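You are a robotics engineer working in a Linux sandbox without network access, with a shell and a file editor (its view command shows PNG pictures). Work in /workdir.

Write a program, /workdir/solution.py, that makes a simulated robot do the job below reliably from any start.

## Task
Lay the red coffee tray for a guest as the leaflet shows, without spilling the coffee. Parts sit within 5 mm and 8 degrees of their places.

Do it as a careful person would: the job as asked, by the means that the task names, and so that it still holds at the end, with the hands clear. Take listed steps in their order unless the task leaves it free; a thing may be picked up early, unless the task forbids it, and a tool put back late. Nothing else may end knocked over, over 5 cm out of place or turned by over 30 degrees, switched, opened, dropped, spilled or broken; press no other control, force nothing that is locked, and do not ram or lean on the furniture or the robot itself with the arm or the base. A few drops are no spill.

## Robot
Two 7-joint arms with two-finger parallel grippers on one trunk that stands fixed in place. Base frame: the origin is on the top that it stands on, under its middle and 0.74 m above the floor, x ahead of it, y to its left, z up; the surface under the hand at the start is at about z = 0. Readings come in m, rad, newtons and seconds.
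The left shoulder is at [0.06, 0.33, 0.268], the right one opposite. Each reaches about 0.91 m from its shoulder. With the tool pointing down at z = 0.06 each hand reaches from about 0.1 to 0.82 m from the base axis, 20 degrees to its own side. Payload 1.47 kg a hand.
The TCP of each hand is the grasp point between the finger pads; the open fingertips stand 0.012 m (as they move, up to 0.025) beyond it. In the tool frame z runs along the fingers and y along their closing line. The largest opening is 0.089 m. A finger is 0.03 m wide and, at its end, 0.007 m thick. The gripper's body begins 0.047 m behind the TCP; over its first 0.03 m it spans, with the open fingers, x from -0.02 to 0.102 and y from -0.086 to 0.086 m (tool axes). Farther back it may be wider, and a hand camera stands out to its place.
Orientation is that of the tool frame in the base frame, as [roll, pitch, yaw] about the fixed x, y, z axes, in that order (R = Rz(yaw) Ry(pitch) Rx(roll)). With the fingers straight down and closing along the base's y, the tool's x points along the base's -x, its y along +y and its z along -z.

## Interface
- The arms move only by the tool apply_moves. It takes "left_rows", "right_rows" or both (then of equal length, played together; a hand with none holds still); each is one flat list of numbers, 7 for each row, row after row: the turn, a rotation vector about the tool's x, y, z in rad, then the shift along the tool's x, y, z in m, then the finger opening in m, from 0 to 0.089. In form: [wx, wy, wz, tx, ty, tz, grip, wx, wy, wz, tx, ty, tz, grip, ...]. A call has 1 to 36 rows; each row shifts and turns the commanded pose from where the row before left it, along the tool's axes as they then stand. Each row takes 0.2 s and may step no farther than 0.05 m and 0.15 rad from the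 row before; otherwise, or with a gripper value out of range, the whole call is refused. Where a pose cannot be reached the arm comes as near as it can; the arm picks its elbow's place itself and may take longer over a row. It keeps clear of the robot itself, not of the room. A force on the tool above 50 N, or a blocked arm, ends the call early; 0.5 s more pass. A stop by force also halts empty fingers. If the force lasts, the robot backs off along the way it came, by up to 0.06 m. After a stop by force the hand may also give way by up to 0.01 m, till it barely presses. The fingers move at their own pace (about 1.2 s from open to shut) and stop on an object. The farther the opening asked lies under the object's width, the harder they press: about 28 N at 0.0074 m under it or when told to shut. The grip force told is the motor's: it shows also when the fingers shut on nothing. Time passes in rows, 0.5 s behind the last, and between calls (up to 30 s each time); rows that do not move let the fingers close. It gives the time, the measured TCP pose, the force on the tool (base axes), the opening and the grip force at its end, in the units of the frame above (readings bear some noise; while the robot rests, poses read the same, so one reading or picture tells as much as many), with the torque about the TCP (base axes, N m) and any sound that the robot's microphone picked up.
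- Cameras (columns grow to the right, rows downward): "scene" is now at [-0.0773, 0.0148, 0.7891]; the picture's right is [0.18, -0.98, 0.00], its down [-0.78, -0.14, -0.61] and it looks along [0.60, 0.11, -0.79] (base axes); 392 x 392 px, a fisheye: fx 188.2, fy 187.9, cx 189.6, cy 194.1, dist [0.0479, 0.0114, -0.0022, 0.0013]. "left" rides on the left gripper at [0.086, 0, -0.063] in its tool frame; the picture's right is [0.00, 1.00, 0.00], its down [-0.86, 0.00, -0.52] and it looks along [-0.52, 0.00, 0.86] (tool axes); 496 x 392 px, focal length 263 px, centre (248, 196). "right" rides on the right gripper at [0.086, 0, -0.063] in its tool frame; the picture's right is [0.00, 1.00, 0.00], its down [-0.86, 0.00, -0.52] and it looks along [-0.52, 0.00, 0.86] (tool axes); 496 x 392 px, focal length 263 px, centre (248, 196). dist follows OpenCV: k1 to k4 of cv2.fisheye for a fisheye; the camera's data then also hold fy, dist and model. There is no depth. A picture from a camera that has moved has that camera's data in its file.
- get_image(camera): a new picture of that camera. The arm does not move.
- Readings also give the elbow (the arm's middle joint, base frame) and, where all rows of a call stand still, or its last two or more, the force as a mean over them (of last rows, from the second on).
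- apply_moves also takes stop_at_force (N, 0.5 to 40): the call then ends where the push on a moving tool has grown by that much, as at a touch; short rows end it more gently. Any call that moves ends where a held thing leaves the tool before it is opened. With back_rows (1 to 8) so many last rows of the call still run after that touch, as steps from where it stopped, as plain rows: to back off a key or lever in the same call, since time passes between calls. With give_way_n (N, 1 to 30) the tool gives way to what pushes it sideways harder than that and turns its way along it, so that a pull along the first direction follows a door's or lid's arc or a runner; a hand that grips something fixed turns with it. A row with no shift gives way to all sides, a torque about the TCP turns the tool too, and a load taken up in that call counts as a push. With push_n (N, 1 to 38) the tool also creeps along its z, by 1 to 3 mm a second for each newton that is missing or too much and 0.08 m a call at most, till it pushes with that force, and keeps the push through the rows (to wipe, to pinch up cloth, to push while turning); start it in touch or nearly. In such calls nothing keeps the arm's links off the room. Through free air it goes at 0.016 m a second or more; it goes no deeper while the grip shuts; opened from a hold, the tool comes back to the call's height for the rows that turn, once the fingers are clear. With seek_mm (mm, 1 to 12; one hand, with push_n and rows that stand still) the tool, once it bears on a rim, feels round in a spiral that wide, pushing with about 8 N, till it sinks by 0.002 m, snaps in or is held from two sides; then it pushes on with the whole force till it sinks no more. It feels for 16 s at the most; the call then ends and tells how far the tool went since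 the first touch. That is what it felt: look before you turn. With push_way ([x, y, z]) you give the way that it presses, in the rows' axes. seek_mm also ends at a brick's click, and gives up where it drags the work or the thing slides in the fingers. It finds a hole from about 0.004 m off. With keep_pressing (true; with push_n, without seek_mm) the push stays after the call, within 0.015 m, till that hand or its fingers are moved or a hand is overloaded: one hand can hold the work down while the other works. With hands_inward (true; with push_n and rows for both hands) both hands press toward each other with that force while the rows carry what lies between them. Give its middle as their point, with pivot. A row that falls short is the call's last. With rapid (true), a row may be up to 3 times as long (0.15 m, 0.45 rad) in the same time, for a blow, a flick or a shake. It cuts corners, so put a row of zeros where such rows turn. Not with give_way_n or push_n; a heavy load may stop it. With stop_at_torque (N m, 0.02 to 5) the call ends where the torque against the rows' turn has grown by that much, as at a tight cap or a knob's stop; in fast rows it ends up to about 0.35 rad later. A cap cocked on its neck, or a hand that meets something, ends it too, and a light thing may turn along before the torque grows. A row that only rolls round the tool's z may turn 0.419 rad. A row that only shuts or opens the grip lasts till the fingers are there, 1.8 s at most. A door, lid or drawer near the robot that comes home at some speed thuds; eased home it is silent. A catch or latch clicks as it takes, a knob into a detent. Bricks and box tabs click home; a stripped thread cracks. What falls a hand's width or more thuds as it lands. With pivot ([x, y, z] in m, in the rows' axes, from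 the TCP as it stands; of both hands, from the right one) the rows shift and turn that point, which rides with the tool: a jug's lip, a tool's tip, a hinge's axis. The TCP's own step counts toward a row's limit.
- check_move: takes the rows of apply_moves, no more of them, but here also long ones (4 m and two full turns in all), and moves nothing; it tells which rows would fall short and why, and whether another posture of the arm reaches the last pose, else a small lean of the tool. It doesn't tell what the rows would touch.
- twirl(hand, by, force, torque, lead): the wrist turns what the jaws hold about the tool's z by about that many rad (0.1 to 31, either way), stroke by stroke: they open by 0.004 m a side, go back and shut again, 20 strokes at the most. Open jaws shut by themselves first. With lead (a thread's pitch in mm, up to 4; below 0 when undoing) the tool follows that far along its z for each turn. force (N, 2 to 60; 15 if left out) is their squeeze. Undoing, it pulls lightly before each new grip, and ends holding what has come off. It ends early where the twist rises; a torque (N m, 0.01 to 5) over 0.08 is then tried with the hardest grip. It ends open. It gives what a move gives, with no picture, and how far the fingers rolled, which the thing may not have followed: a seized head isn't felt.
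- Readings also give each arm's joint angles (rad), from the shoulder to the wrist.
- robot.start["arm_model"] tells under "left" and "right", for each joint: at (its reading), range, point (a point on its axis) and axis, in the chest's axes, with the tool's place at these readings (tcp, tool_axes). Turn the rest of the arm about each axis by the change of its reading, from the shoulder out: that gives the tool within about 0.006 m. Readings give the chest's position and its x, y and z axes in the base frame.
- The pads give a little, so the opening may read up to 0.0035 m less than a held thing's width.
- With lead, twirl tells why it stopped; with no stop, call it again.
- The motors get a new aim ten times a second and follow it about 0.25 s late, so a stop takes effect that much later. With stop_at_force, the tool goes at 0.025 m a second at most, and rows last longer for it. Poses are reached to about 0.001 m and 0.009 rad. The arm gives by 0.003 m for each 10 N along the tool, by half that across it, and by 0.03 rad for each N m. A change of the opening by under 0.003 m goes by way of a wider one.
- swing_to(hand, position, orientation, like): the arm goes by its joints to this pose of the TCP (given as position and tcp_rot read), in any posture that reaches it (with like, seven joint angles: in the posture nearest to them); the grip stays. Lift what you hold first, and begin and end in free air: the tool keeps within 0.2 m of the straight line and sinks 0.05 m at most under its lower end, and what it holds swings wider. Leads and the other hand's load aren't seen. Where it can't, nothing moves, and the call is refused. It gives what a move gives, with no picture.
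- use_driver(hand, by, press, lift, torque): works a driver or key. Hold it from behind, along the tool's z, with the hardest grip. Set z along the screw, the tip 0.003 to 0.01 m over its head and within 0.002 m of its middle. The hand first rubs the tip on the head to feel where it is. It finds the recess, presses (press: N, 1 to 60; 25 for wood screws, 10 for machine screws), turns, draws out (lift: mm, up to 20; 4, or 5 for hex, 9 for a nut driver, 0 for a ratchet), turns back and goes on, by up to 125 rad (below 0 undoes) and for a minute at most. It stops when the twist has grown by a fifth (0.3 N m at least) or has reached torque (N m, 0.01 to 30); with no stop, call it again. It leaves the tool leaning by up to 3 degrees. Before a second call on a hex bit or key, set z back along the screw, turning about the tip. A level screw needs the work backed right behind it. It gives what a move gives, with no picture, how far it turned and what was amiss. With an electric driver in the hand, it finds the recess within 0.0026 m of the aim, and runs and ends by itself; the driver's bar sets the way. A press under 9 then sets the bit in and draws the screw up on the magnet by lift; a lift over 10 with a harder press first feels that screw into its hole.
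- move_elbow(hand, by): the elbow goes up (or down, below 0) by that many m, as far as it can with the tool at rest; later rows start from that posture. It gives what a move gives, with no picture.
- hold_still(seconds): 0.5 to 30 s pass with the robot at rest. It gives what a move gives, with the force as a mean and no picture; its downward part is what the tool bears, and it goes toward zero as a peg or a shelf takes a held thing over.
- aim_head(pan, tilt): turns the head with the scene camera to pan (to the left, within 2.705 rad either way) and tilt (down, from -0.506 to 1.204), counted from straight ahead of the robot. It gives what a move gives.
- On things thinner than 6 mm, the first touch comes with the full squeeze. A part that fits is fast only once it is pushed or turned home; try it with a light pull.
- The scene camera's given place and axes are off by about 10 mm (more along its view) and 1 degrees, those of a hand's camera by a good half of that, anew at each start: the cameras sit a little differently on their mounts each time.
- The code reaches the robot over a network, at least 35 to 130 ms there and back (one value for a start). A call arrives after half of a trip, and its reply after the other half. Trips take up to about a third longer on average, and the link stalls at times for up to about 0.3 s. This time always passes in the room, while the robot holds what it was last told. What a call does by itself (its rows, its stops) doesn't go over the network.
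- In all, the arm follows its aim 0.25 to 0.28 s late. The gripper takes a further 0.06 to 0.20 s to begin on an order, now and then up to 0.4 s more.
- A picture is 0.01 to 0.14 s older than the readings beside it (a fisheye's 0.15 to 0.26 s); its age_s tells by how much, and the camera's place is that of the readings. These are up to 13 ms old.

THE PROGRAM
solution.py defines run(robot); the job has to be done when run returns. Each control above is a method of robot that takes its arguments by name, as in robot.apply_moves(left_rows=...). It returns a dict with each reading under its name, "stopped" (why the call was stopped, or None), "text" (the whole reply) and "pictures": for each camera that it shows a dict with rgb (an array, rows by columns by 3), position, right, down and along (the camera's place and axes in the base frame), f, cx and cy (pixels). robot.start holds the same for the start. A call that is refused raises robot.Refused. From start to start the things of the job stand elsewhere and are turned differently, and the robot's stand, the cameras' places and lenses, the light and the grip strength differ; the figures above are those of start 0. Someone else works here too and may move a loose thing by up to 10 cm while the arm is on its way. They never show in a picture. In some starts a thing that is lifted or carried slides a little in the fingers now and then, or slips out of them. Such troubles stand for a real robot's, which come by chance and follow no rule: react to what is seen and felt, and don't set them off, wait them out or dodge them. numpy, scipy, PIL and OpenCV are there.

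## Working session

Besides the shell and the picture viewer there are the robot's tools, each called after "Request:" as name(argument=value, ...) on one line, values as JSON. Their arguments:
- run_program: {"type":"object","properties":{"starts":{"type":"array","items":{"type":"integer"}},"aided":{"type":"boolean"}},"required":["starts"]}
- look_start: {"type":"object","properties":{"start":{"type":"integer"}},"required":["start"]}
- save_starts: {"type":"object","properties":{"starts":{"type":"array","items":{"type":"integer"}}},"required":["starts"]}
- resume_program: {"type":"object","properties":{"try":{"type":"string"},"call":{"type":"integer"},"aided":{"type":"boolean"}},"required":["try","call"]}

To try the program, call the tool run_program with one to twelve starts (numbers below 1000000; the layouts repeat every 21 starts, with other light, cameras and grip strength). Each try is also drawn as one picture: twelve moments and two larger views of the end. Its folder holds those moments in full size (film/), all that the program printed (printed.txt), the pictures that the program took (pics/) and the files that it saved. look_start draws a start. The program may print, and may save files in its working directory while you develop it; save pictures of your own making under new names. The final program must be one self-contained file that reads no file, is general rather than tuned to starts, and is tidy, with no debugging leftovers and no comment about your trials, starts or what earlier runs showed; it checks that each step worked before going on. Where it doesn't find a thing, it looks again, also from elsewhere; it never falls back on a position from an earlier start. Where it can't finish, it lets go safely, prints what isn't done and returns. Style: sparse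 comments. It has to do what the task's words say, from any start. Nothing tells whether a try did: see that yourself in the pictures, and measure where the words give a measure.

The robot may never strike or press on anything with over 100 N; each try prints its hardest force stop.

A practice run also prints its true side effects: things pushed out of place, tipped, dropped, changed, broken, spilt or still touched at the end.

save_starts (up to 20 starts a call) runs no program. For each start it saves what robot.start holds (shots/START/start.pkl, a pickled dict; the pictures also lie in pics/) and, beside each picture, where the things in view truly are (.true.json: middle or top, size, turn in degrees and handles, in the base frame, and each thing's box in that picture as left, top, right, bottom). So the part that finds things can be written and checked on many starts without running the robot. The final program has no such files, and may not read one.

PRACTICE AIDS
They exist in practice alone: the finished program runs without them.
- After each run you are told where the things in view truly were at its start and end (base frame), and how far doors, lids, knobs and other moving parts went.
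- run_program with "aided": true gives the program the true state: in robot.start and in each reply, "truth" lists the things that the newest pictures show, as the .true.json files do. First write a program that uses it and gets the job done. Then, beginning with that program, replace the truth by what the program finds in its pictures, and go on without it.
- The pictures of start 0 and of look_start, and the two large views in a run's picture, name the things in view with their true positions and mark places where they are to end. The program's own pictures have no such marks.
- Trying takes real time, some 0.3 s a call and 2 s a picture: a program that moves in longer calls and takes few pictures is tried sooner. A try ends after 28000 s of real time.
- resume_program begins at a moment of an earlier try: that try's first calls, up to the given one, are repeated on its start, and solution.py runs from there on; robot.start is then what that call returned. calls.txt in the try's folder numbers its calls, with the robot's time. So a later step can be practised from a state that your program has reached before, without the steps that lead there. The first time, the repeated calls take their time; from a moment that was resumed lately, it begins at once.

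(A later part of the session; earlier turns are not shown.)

View /workdir/dev/m_scene.png

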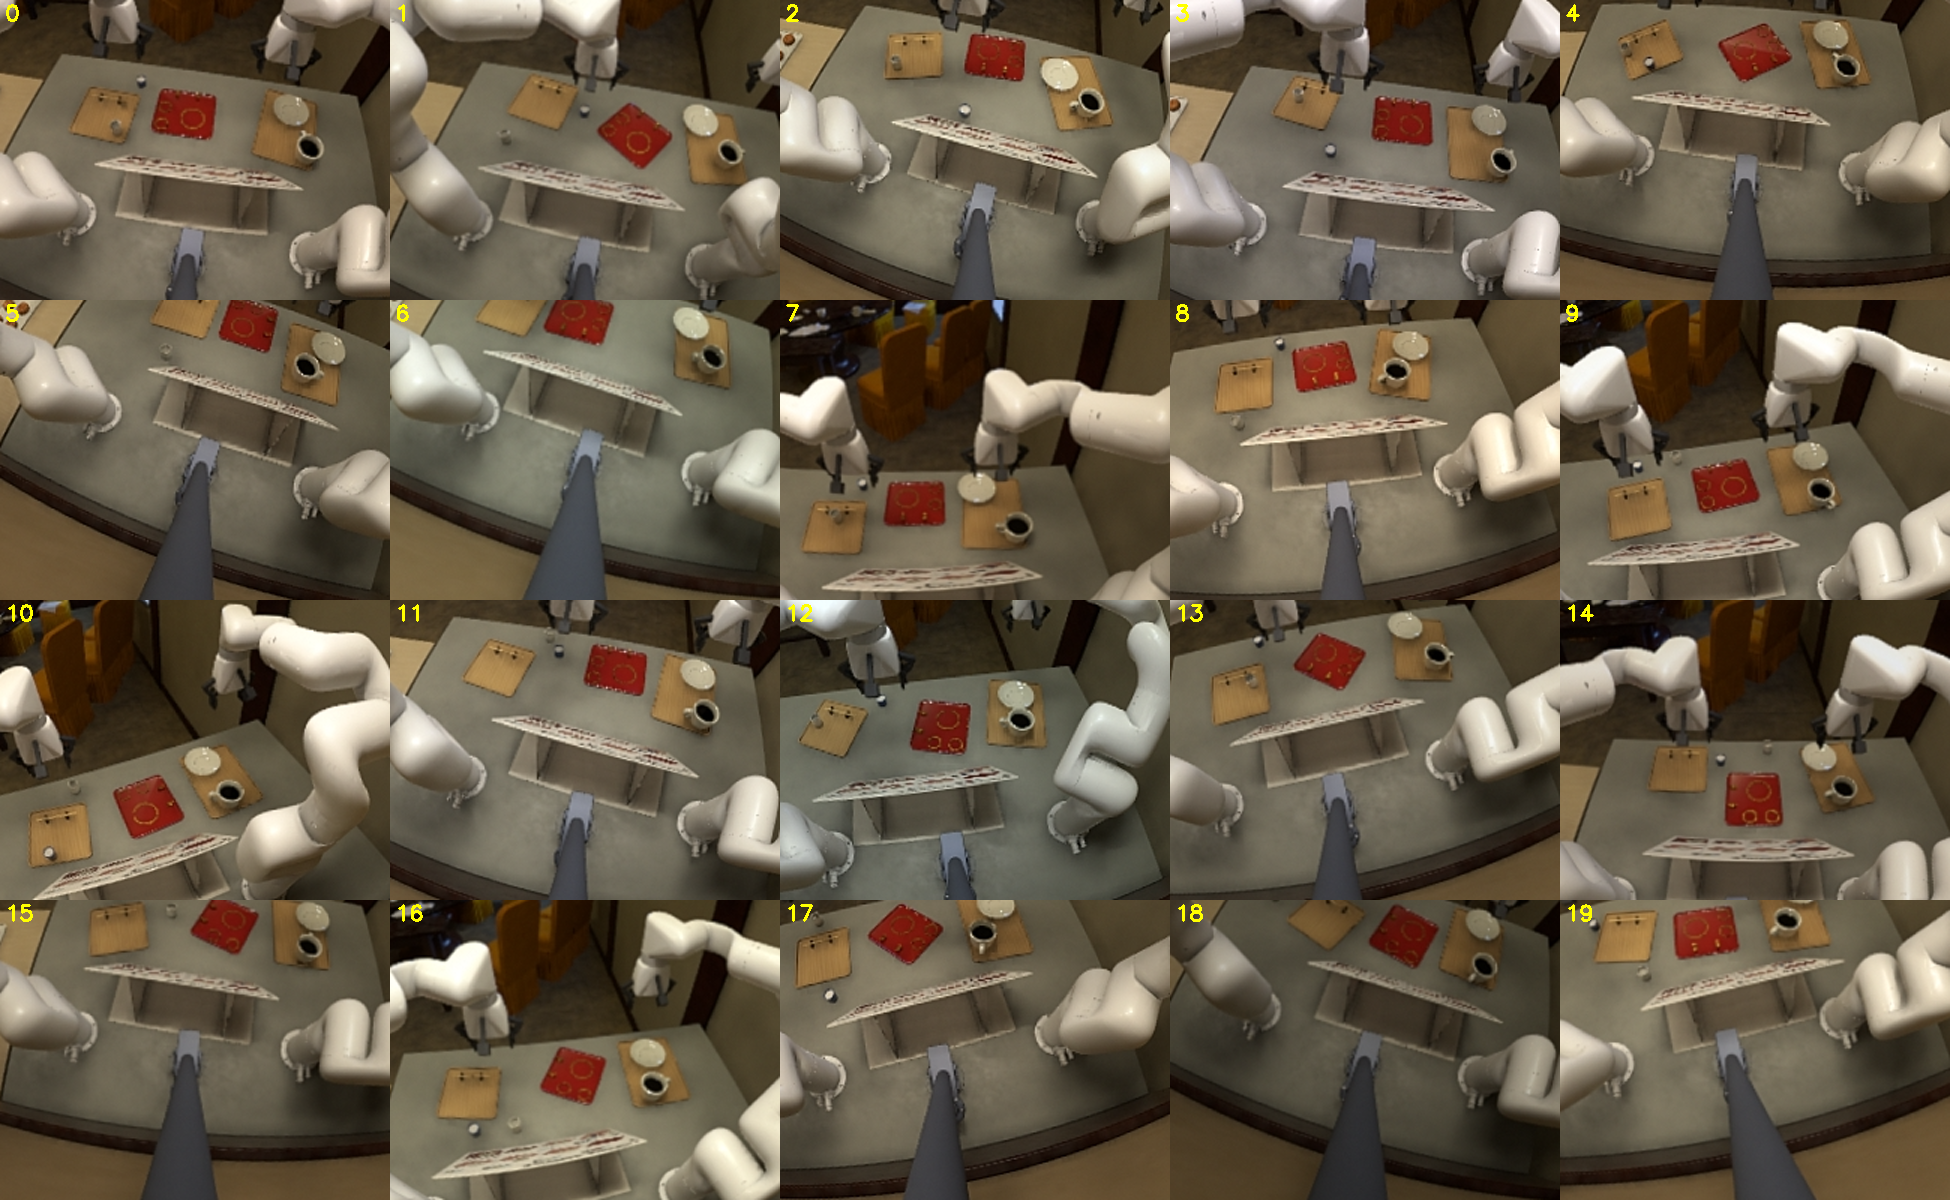

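View /workdir/dev/m_left.png

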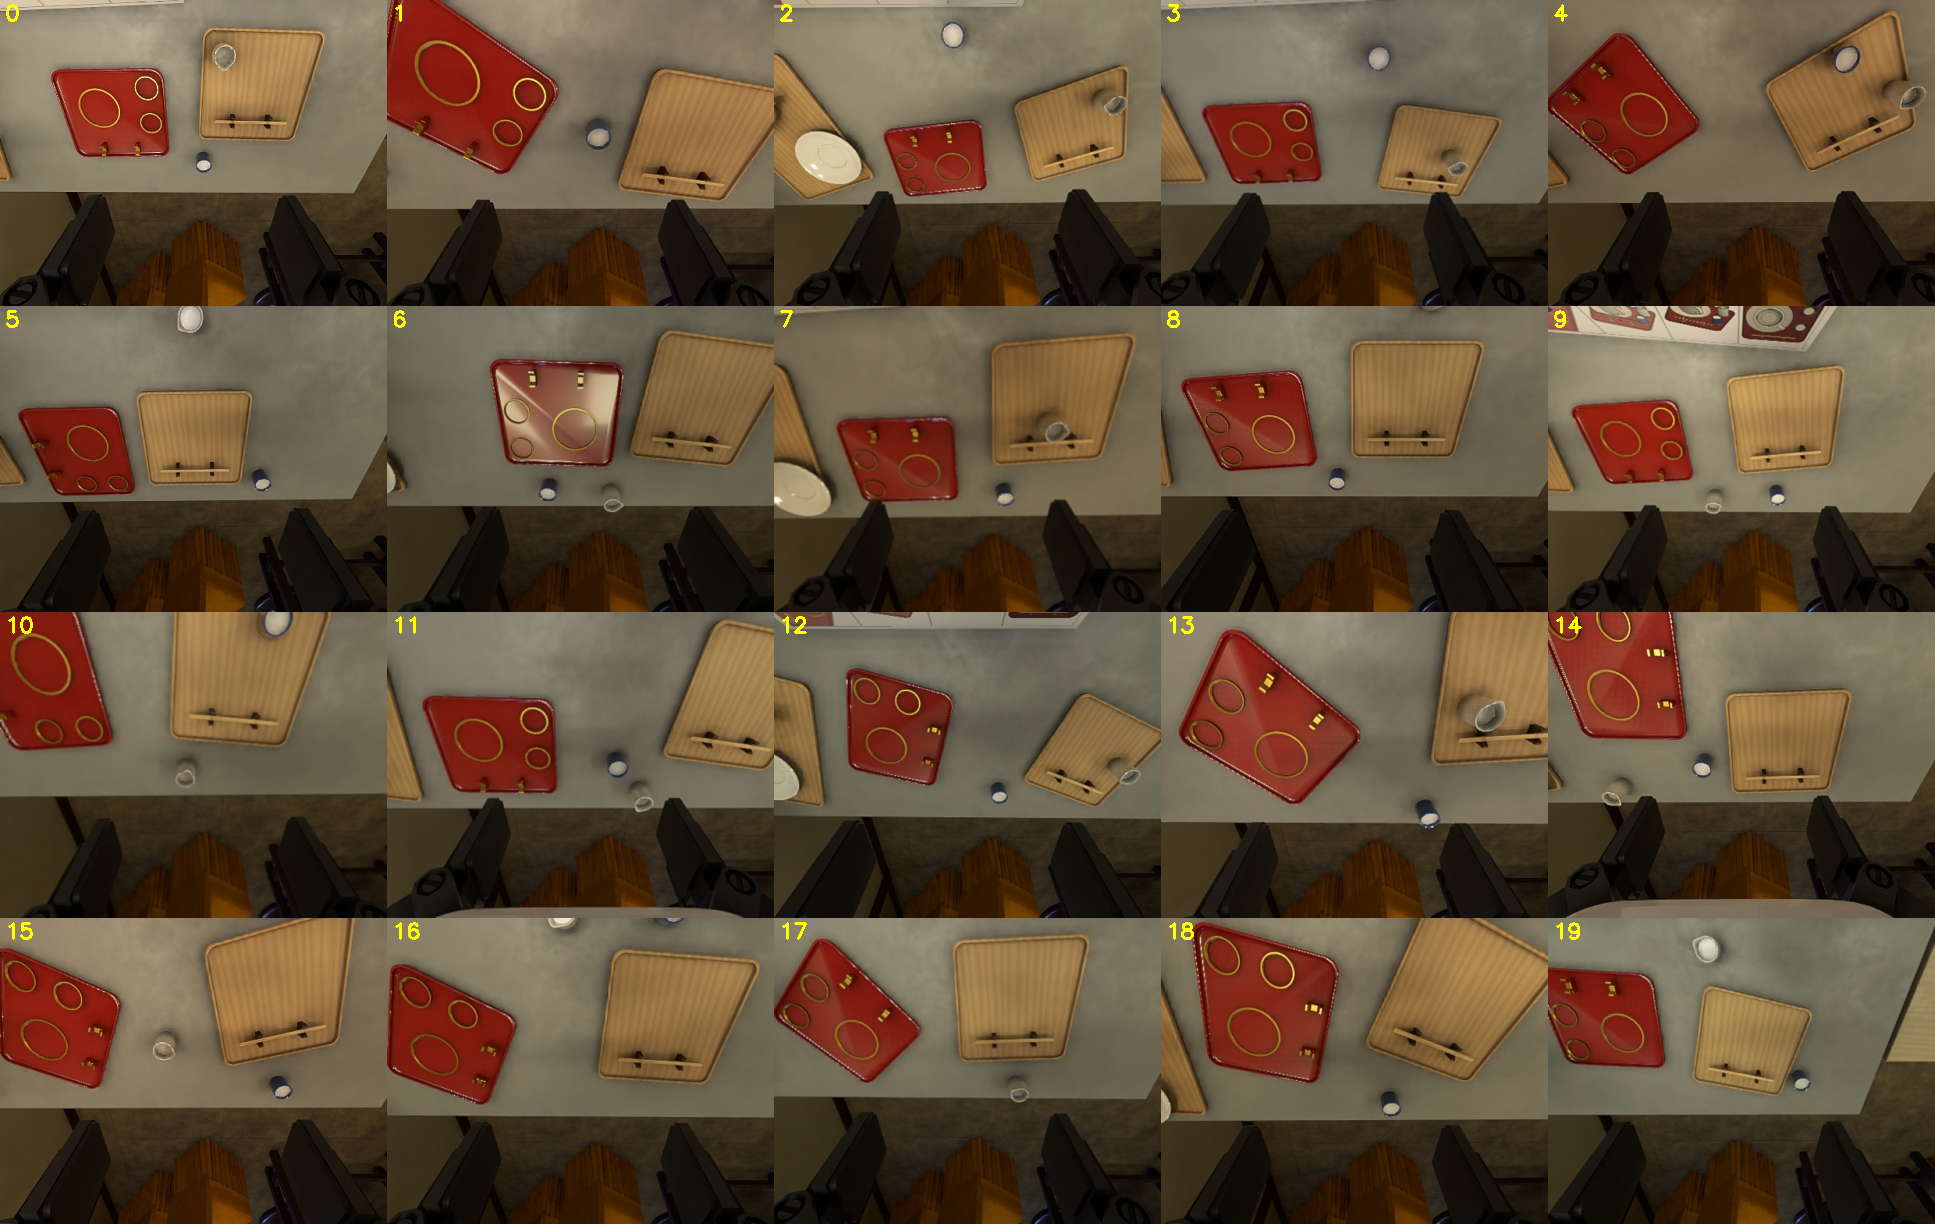

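View /workdir/dev/m_right.png

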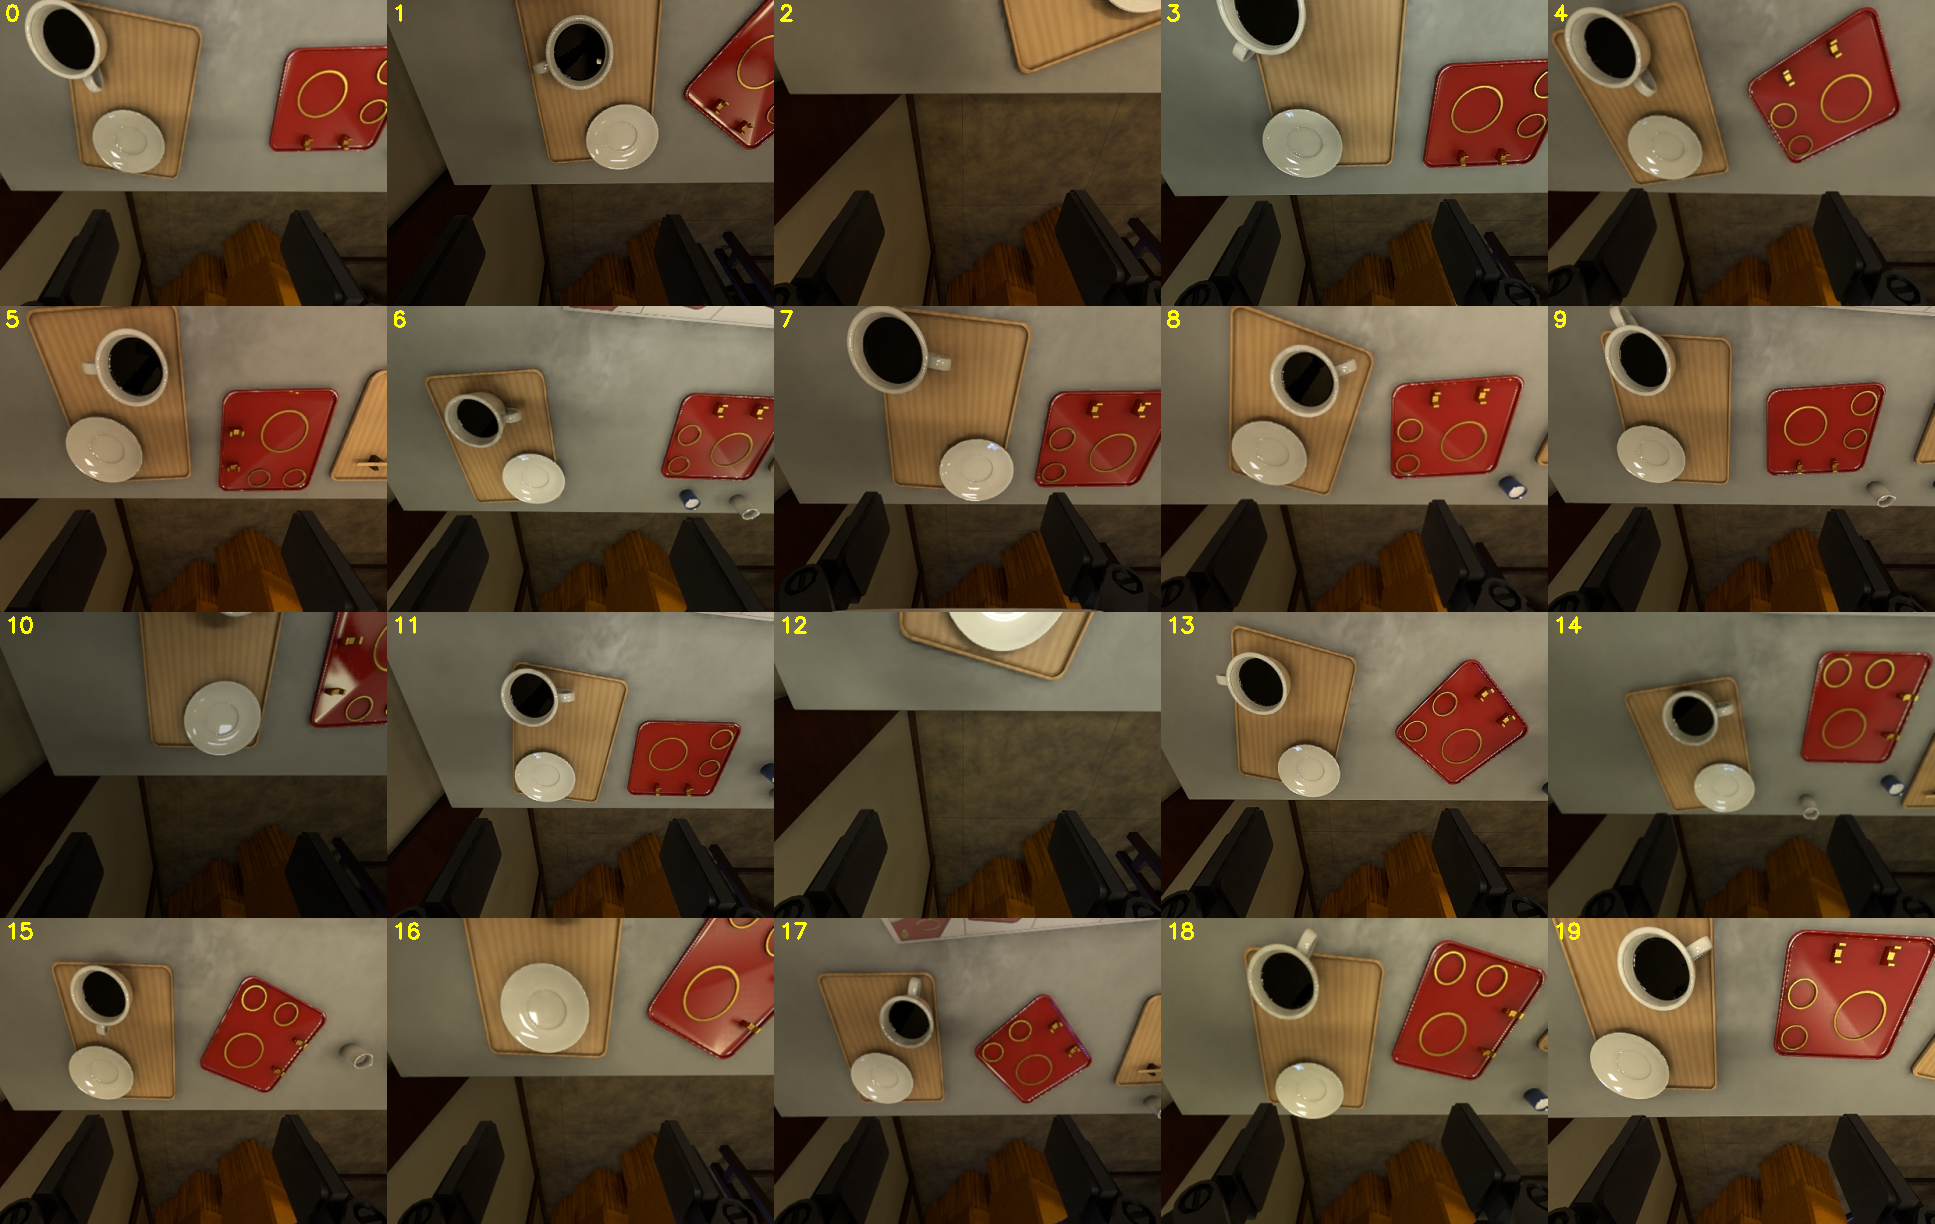

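```bash
cd /workdir; cat > dev/lib0.py <<'E'
import numpy as np, cv2, pickle
from scipy.spatial.transform import Rotation as Rot
def down(yaw):
    c,s=np.cos(yaw),np.sin(yaw)
    return np.array([[c,s,0],[s,-c,0],[0,0,-1.]])
class B:
    def __init__(s,robot):
        s.r=robot; s.last=robot.start; s.g={'left':.089,'right':.089}
    def pose(s,h):
        return np.array(s.last[h+'_position']), Rot.from_euler('xyz',s.last[h+'_tcp_rot']).as_matrix()
    def go(s,h,p=None,R=None,g=None,v=.04,w=.14,**kw):
        p0,R0=s.pose(h)
        p=p0 if p is None else np.array(p,float); R=R0 if R is None else R
        if g is not None: s.g[h]=g
        rv=Rot.from_matrix(R0.T@R).as_rotvec()
        n=int(max(1,np.ceil(np.linalg.norm(p-p0)/v),np.ceil(np.linalg.norm(rv)/w)))
        rows=[];Rc=R0
        for i in range(n):
            rows.append([*(rv/n),*(Rc.T@(p-p0)/n),s.g[h]]); Rc=Rc@Rot.from_rotvec(rv/n).as_matrix()
        for i in range(0,n,36):
            s.last=s.r.apply_moves(**{h+'_rows':[float(x) for r in rows[i:i+36] for x in r]},**kw)
            if s.last['stopped']: print('STOP',s.last['stopped']); break
        q,Q=s.pose(h)
        print(h,'t',s.last['t'],'err',np.round((q-p)*1000,1),np.round(Rot.from_matrix(Q@R.T).as_rotvec(),3),s.last[h+'_joint angles'],s.last[h+'_wrist_force'],s.last[h+'_width'],list(s.last.get('pictures',{})))
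        return s.last
    def look(s,h,cam,target,up=None):
        pass
E
cat > solution.py <<'E'
import sys; sys.path.insert(0,'/workdir/dev')
E
cat dev/lib0.py > solution.py; cat >> solution.py <<'E'
def run(robot):
    b=B(robot)
    b.go('left',[.45,.4,.32])
    print(b.last['text'])
    b.go('right',[.5,-.1,.3],down(np.pi/2+.2))
    b.go('right',[.5,-.1,.3],down(0))
    r=robot.get_image(camera='right'); print(r['text'], r.keys())
    for tilt,p in [(.5,[.42,.0,.22]),(.6,[.36,-.1,.22]),(.6,[.36,.1,.22])]:
        b.go('right',p,Rot.from_rotvec([0,tilt,0]).as_matrix()@down(0))
        robot.get_image(camera='right')
E
```

```text
(no output)
```

Request:
run_program(starts=[0], aided=true)

```text
start 0: the program ran to its end; ended at 12 s after 10 calls; force stops 0; side effects: none; picture: runs/003_start0/film.png
truly, at the start (base frame, m): coffee tray middle [0.461, 0.087, 0.013], turned 91.0 degrees; guest saucer middle [0.528, -0.272, 0.015], turned 80.0 degrees; guest cup middle [0.374, -0.306, 0.04], turned 16.0 degrees; little milk pot middle [0.346, 0.286, 0.029], turned 0.0 degrees; little sugar pot middle [0.559, 0.262, 0.017], turned -3.0 degrees; birch stirrer middle [0.464, 0.351, 0.02], turned 89.0 degrees; china tray middle [0.467, -0.261, 0.006], turned 80.0 degrees; sugar tray middle [0.409, 0.352, 0.013], turned 89.0 degrees; coffee service leaflet middle [0.19, 0.011, 0.133], turned 93.0 degrees
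truly, at the end (base frame, m): coffee tray middle [0.461, 0.087, 0.013], turned 91.0 degrees; guest saucer middle [0.528, -0.272, 0.015], turned 80.0 degrees; little milk pot middle [0.346, 0.286, 0.029], turned 0.0 degrees; little sugar pot middle [0.559, 0.262, 0.017], turned -3.0 degrees; birch stirrer middle [0.464, 0.351, 0.02], turned 89.0 degrees; coffee service leaflet middle [0.19, 0.011, 0.133], turned 93.0 degrees; sugar tray middle [0.409, 0.352, 0.013], turned 89.0 degrees; china tray middle [0.467, -0.261, 0.006], turned 80.0 degrees
left t 1.6 err [-0.8  0.5  0.9] [-0.002  0.002 -0.001] [0.745, -0.417, -0.757, 2.056, -0.284, 1.405, -3.063] [-0.4, 0.1, 0.5] 0.0887 []
t: 1.6
left_position: [0.4492, 0.4005, 0.3209]
left_tcp_rot: [-3.14, -0.002, 3.14]
left_wrist_force: [-0.4, 0.1, 0.5]
left_torque: [0.02, -0.01, 0.0]
left_width: 0.0887
left_grasp_force: 0.0
left_joint angles: [0.745, -0.417, -0.757, 2.056, -0.284, 1.405, -3.063]
left_elbow: [0.0227, 0.4151, 0.5515]
right_position: [0.4379, -0.1494, 0.2898]
right_tcp_rot: [3.142, 0.0, -3.141]
right_wrist_force: [0.3, 0.5, 0.3]
right_torque: [-0.01, -0.04, 0.02]
right_width: 0.0886
right_grasp_force: 0.0
right_joint angles: [1.452, -0.339, -0.88, 2.07, -0.269, 1.302, -2.466]
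right_elbow: [0.091, -0.4011, 0.5558]
left joints allow a turn about the tool's z of: [0.698, -6.283]
chest position: [0.0001, 0.0001, 0.268]
chest axes: [[1.0, 0.0, 0.0], [0.0, 1.0, 0.0], [0.0, 0.0, 1.0]]
head pan, tilt: [0.178, 0.913]
right t 4.2 err [-0.8 -0.9  0.6] [-0.004  0.001 -0.001] [1.309, 0.087, -0.862, 1.765, 0.065, 1.325, -1.339] [-0.2, 0.4, 0.1] 0.0886 []
right t 7.3 err [ 1.2  2.3 -0.5] [ 0.004 -0.    -0.005] [1.422, 0.113, -0.991, 1.759, 0.101, 1.321, 0.415] [-0.5, -0.1, 0.0] 0.0886 []
taken dict_keys(['stopped', 'text', 'taken', 'truth', 'pictures'])
right t 8.8 err [-0.4 -1.4 -0.6] [-0.003 -0.008  0.009] [1.223, 0.531, -0.82, 1.51, 0.56, 1.74, 0.337] [0.2, -0.5, -0.1] 0.0886 []
right t 10.1 err [-2.   2.9 -0.7] [ 0.003  0.007 -0.005] [1.351, 0.223, -0.942, 1.906, 0.396, 1.689, 0.302] [0.0, 1.1, -1.1] 0.0886 []
right t 11.8 err [ 2.2 -2.4  1.4] [-0.003  0.001  0.   ] [1.239, 0.656, -0.719, 1.311, 0.723, 1.854, 0.531] [-0.1, 0.3, 0.8] 0.0886 []
```

```bash
cd /workdir; ls -R runs/003_start0; cat runs/003_start0/calls.txt; python3 -c "
from PIL import Image
import glob
fs=sorted(glob.glob('runs/003_start0/pics/*right.png'))
print(fs)
ims=[Image.open(f).resize((992,784),Image.LANCZOS) for f in fs[-4:]]
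m=Image.new('RGB',(1984,1568))
for i,im in enumerate(ims): m.paste(im,(i%2*992,i//2*784))
m.save('dev/v.png')"
```

```text
runs/003_start0:
calls.txt
film
film.png
pics
printed.txt
solution.py

runs/003_start0/film:
00_0s.png
01_0s.png
02_0s.png
03_7s.png
04_7s.png
05_7s.png
06_7s.png
07_7s.png
08_7s.png
09_12s.png
10_12s.png
11_12s.png

runs/003_start0/pics:
000_left.json
000_left.png
000_right.json
000_right.png
000_scene.json
000_scene.png
005_right.json
005_right.png
007_right.json
007_right.png
009_right.json
009_right.png
011_right.json
011_right.png
1 1.6 s apply_moves
2 4.2 s apply_moves
3 7.3 s apply_moves
4 7.4 s get_image
5 8.8 s apply_moves
6 8.9 s get_image
7 10.1 s apply_moves
8 10.2 s get_image
9 11.8 s apply_moves
10 11.8 s get_image
['runs/003_start0/pics/000_right.png', 'runs/003_start0/pics/005_right.png', 'runs/003_start0/pics/007_right.png', 'runs/003_start0/pics/009_right.png', 'runs/003_start0/pics/011_right.png']
```

View /workdir/dev/v.png

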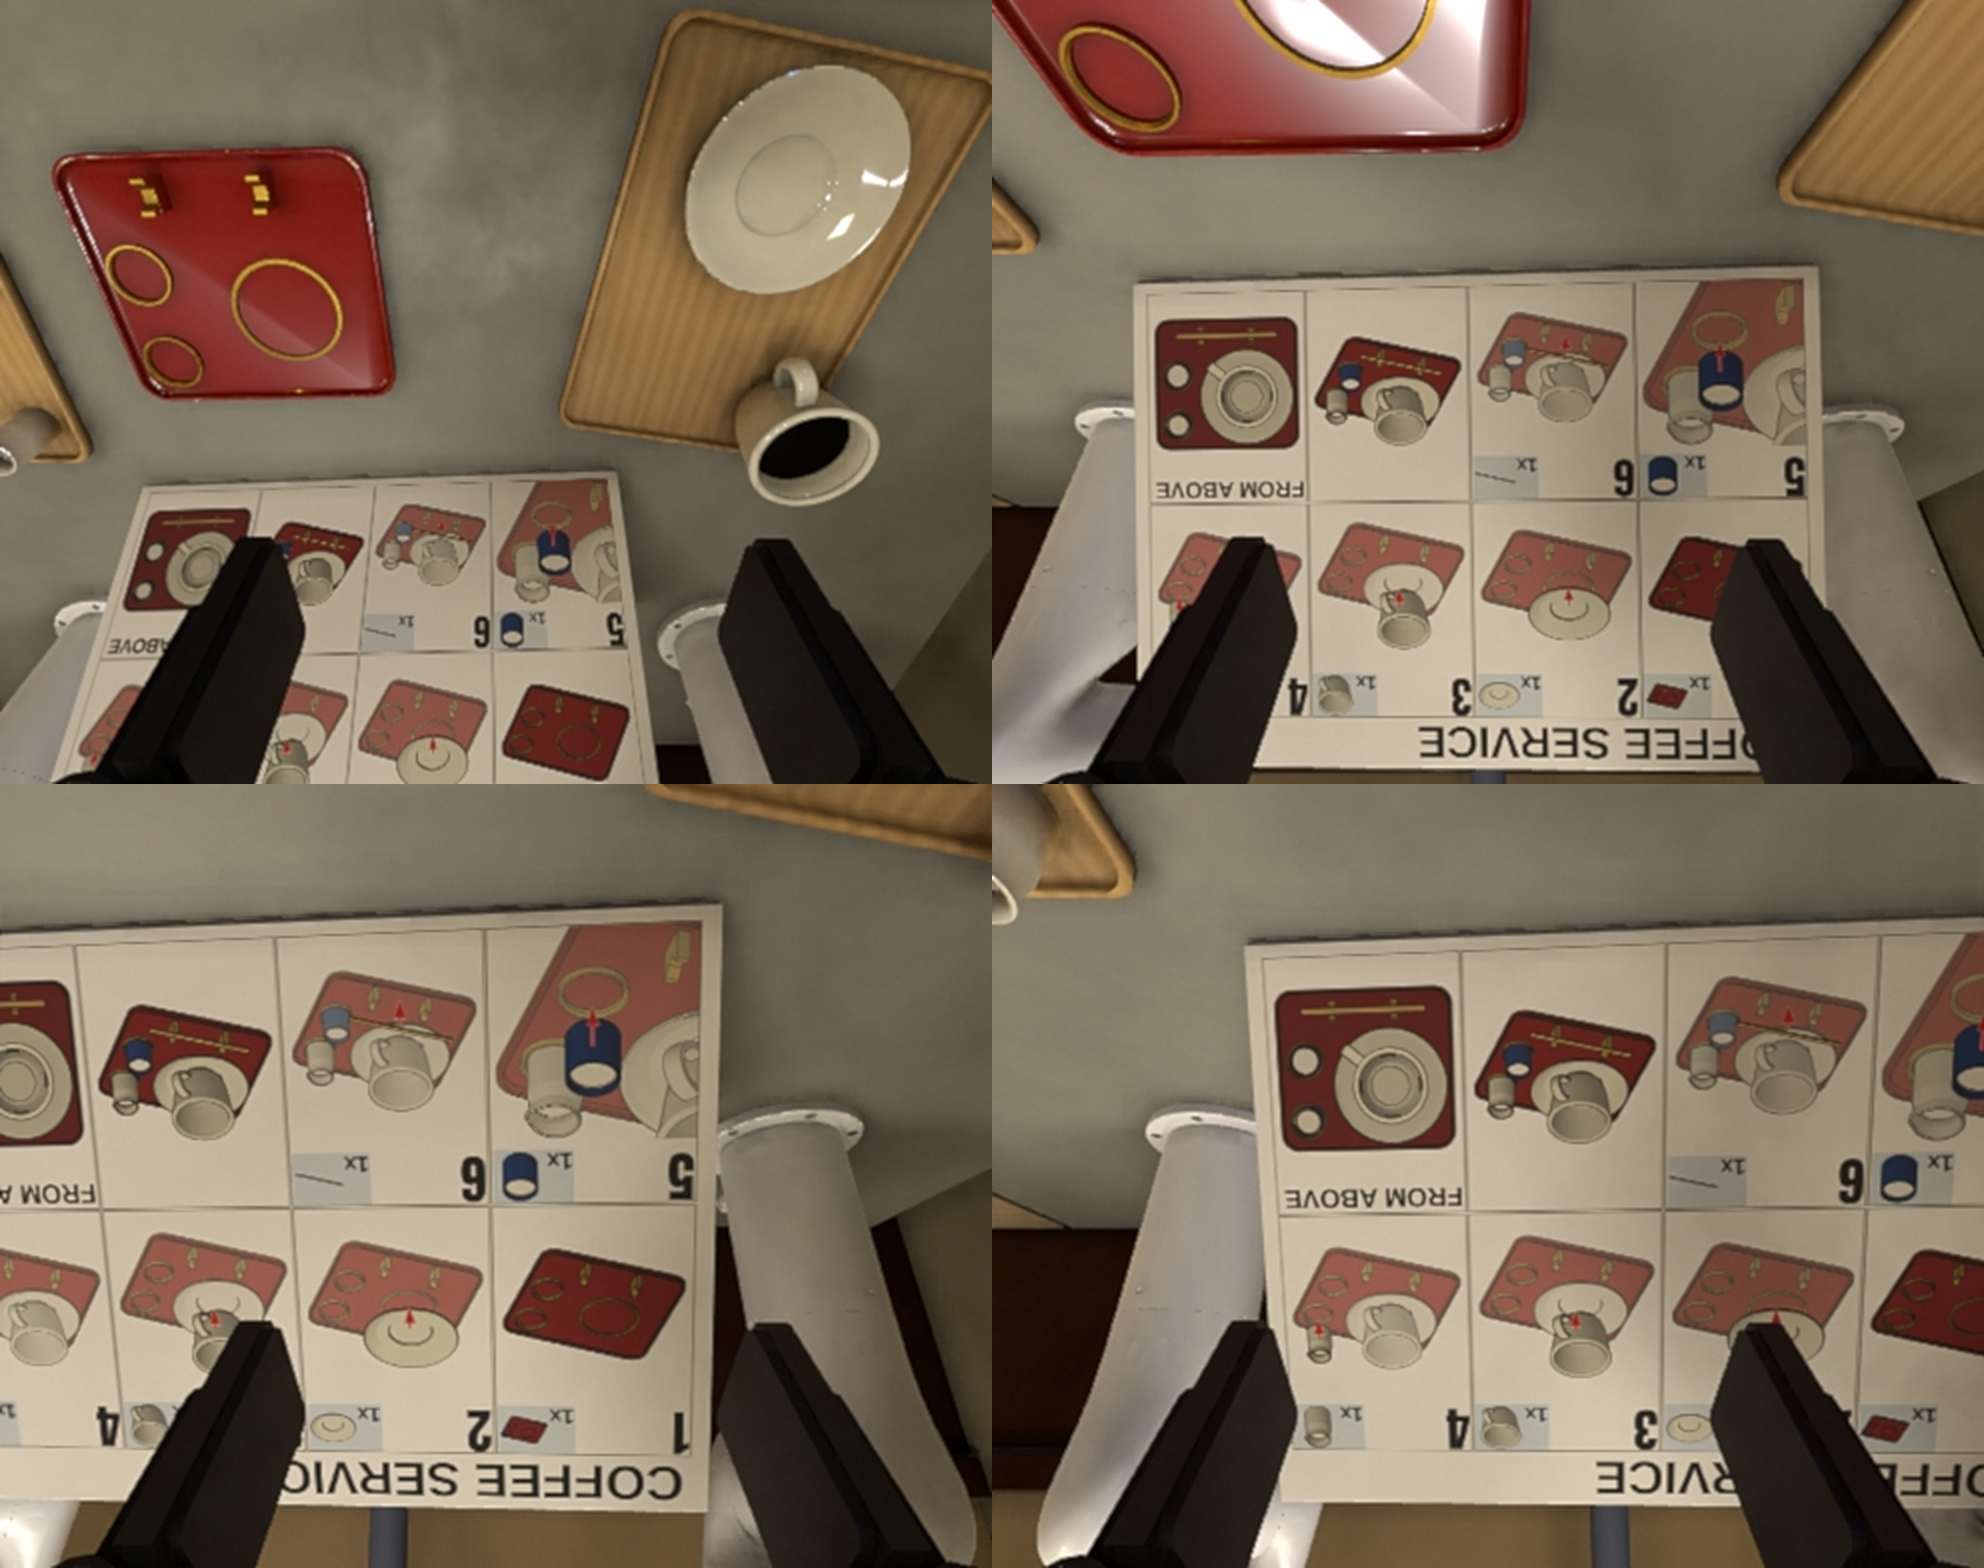

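View /workdir/runs/003_start0/film.png

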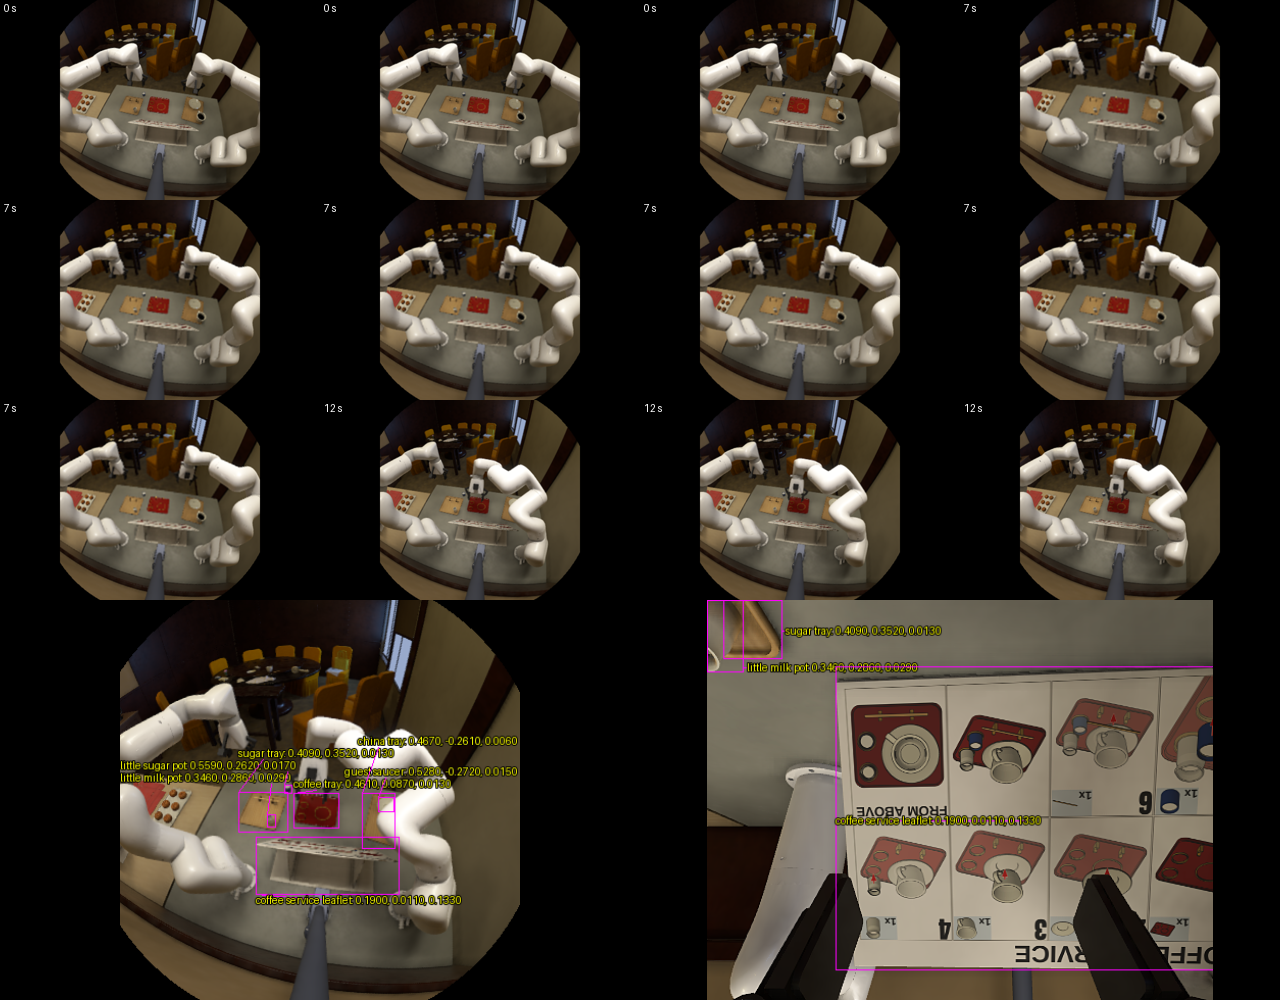

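```bash
cd /workdir; cat > dev/cam.py <<'E'
import json, numpy as np, cv2
from PIL import Image
def load(f):
    f=f.replace('.png','').replace('.json','')
    c=json.load(open(f+'.json')); c['rgb']=np.array(Image.open(f+'.png').convert('RGB'))
    for k in ('position','right','down','along'): c[k]=np.array(c[k])
    return c
def ray(c,u,v):
    d=c['along']+c['right']*(u-c['cx'])/c['f']+c['down']*(v-c['cy'])/c['f']; return d/np.linalg.norm(d)
def onz(c,u,v,z):
    d=ray(c,u,v); return c['position']+d*(z-c['position'][2])/d[2]
def tri(obs):
    A=np.zeros((3,3));b=np.zeros(3)
    for c,u,v in obs:
        d=ray(c,u,v);M=np.eye(3)-np.outer(d,d);A+=M;b+=M@c['position']
    return np.linalg.solve(A,b)
def proj(c,P):
    d=np.asarray(P)-c['position']; z=d@c['along']
    return np.stack([c['cx']+c['f']*(d@c['right'])/z,c['cy']+c['f']*(d@c['down'])/z],-1)
def mont(ims,cols,out,scale=1):
    ims=[cv2.resize(i,None,fx=scale,fy=scale,interpolation=cv2.INTER_CUBIC if scale>1 else cv2.INTER_AREA) for i in ims]
    H=max(i.shape[0] for i in ims);W=max(i.shape[1] for i in ims)
    m=np.zeros((H*((len(ims)+cols-1)//cols),W*cols,3),np.uint8)
    for k,i in enumerate(ims):
        if i.ndim==2: i=np.dstack([i]*3)
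        m[k//cols*H:k//cols*H+i.shape[0],k%cols*W:k%cols*W+i.shape[1]]=i
    Image.fromarray(m).save(out)
E
cd dev; python3 -c "
from cam import *
a,b,c=[load(f'../runs/003_start0/pics/{n}_right') for n in ('007','009','011')]
print(tri([(a,71,142),(c,126.5,80)]), tri([(a,413,133),(b,361,60)]))
print(tri([(a,(1312-992)/2,716/2),(c,(1473-992)/2,(1452-784)/2)]))
print(tri([(a,(1308-992)/2,502/2),(c,(1468-992)/2,(1212-784)/2)]))
"
```

```text
[0.27469704 0.22255391 0.0070709 ] [ 0.29680647 -0.19691436  0.01120114]
[0.14378795 0.10746313 0.24239821]
[0.21215773 0.10971524 0.12832871]
```

```bash
cd /workdir; cat dev/lib0.py > solution.py; cat >> solution.py <<'E'
def run(robot):
    b=B(robot)
    tr=robot.start['truth']; print(type(tr))
    th=tr if isinstance(tr,list) else tr['things']
    L=[t for t in th if 'leaflet' in t['name']][0]
    a=np.radians(L['yaw']); u=np.array([np.cos(a),np.sin(a),0]); n=np.array([np.sin(a),-np.cos(a),0])
    foot=np.array([*L['centre'][:2],0])+n*.0965
    up=-n*.5+np.array([0,0,.866]); N=n*.866+np.array([0,0,.5])
    R=Rot.from_rotvec(u*.5).as_matrix()@down(a-np.pi/2)
    b.go('left',[.42,.45,.32])
    b.go('right',[.5,-.1,.3],down(np.pi/2+.2))
    b.go('right',[.5,-.1,.3],down(0))
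    views=[(0,.11,.27),(.15,.075,.15),(.05,.075,.15)]
    if abs(L['centre'][0]-.19)+abs(L['centre'][1]-.011)<.002: views+=[(-.05,.075,.15),(-.15,.075,.15),(-.15,.2,.15),(-.05,.2,.15),(.05,.2,.15),(.15,.2,.15)]
    for s,h,d in views:
        cam=foot+u*s+up*h+N*d
        b.go('right',cam-R@[.086,0,-.063],R)
        robot.get_image(camera='right')
E
```

```text
(no output)
```

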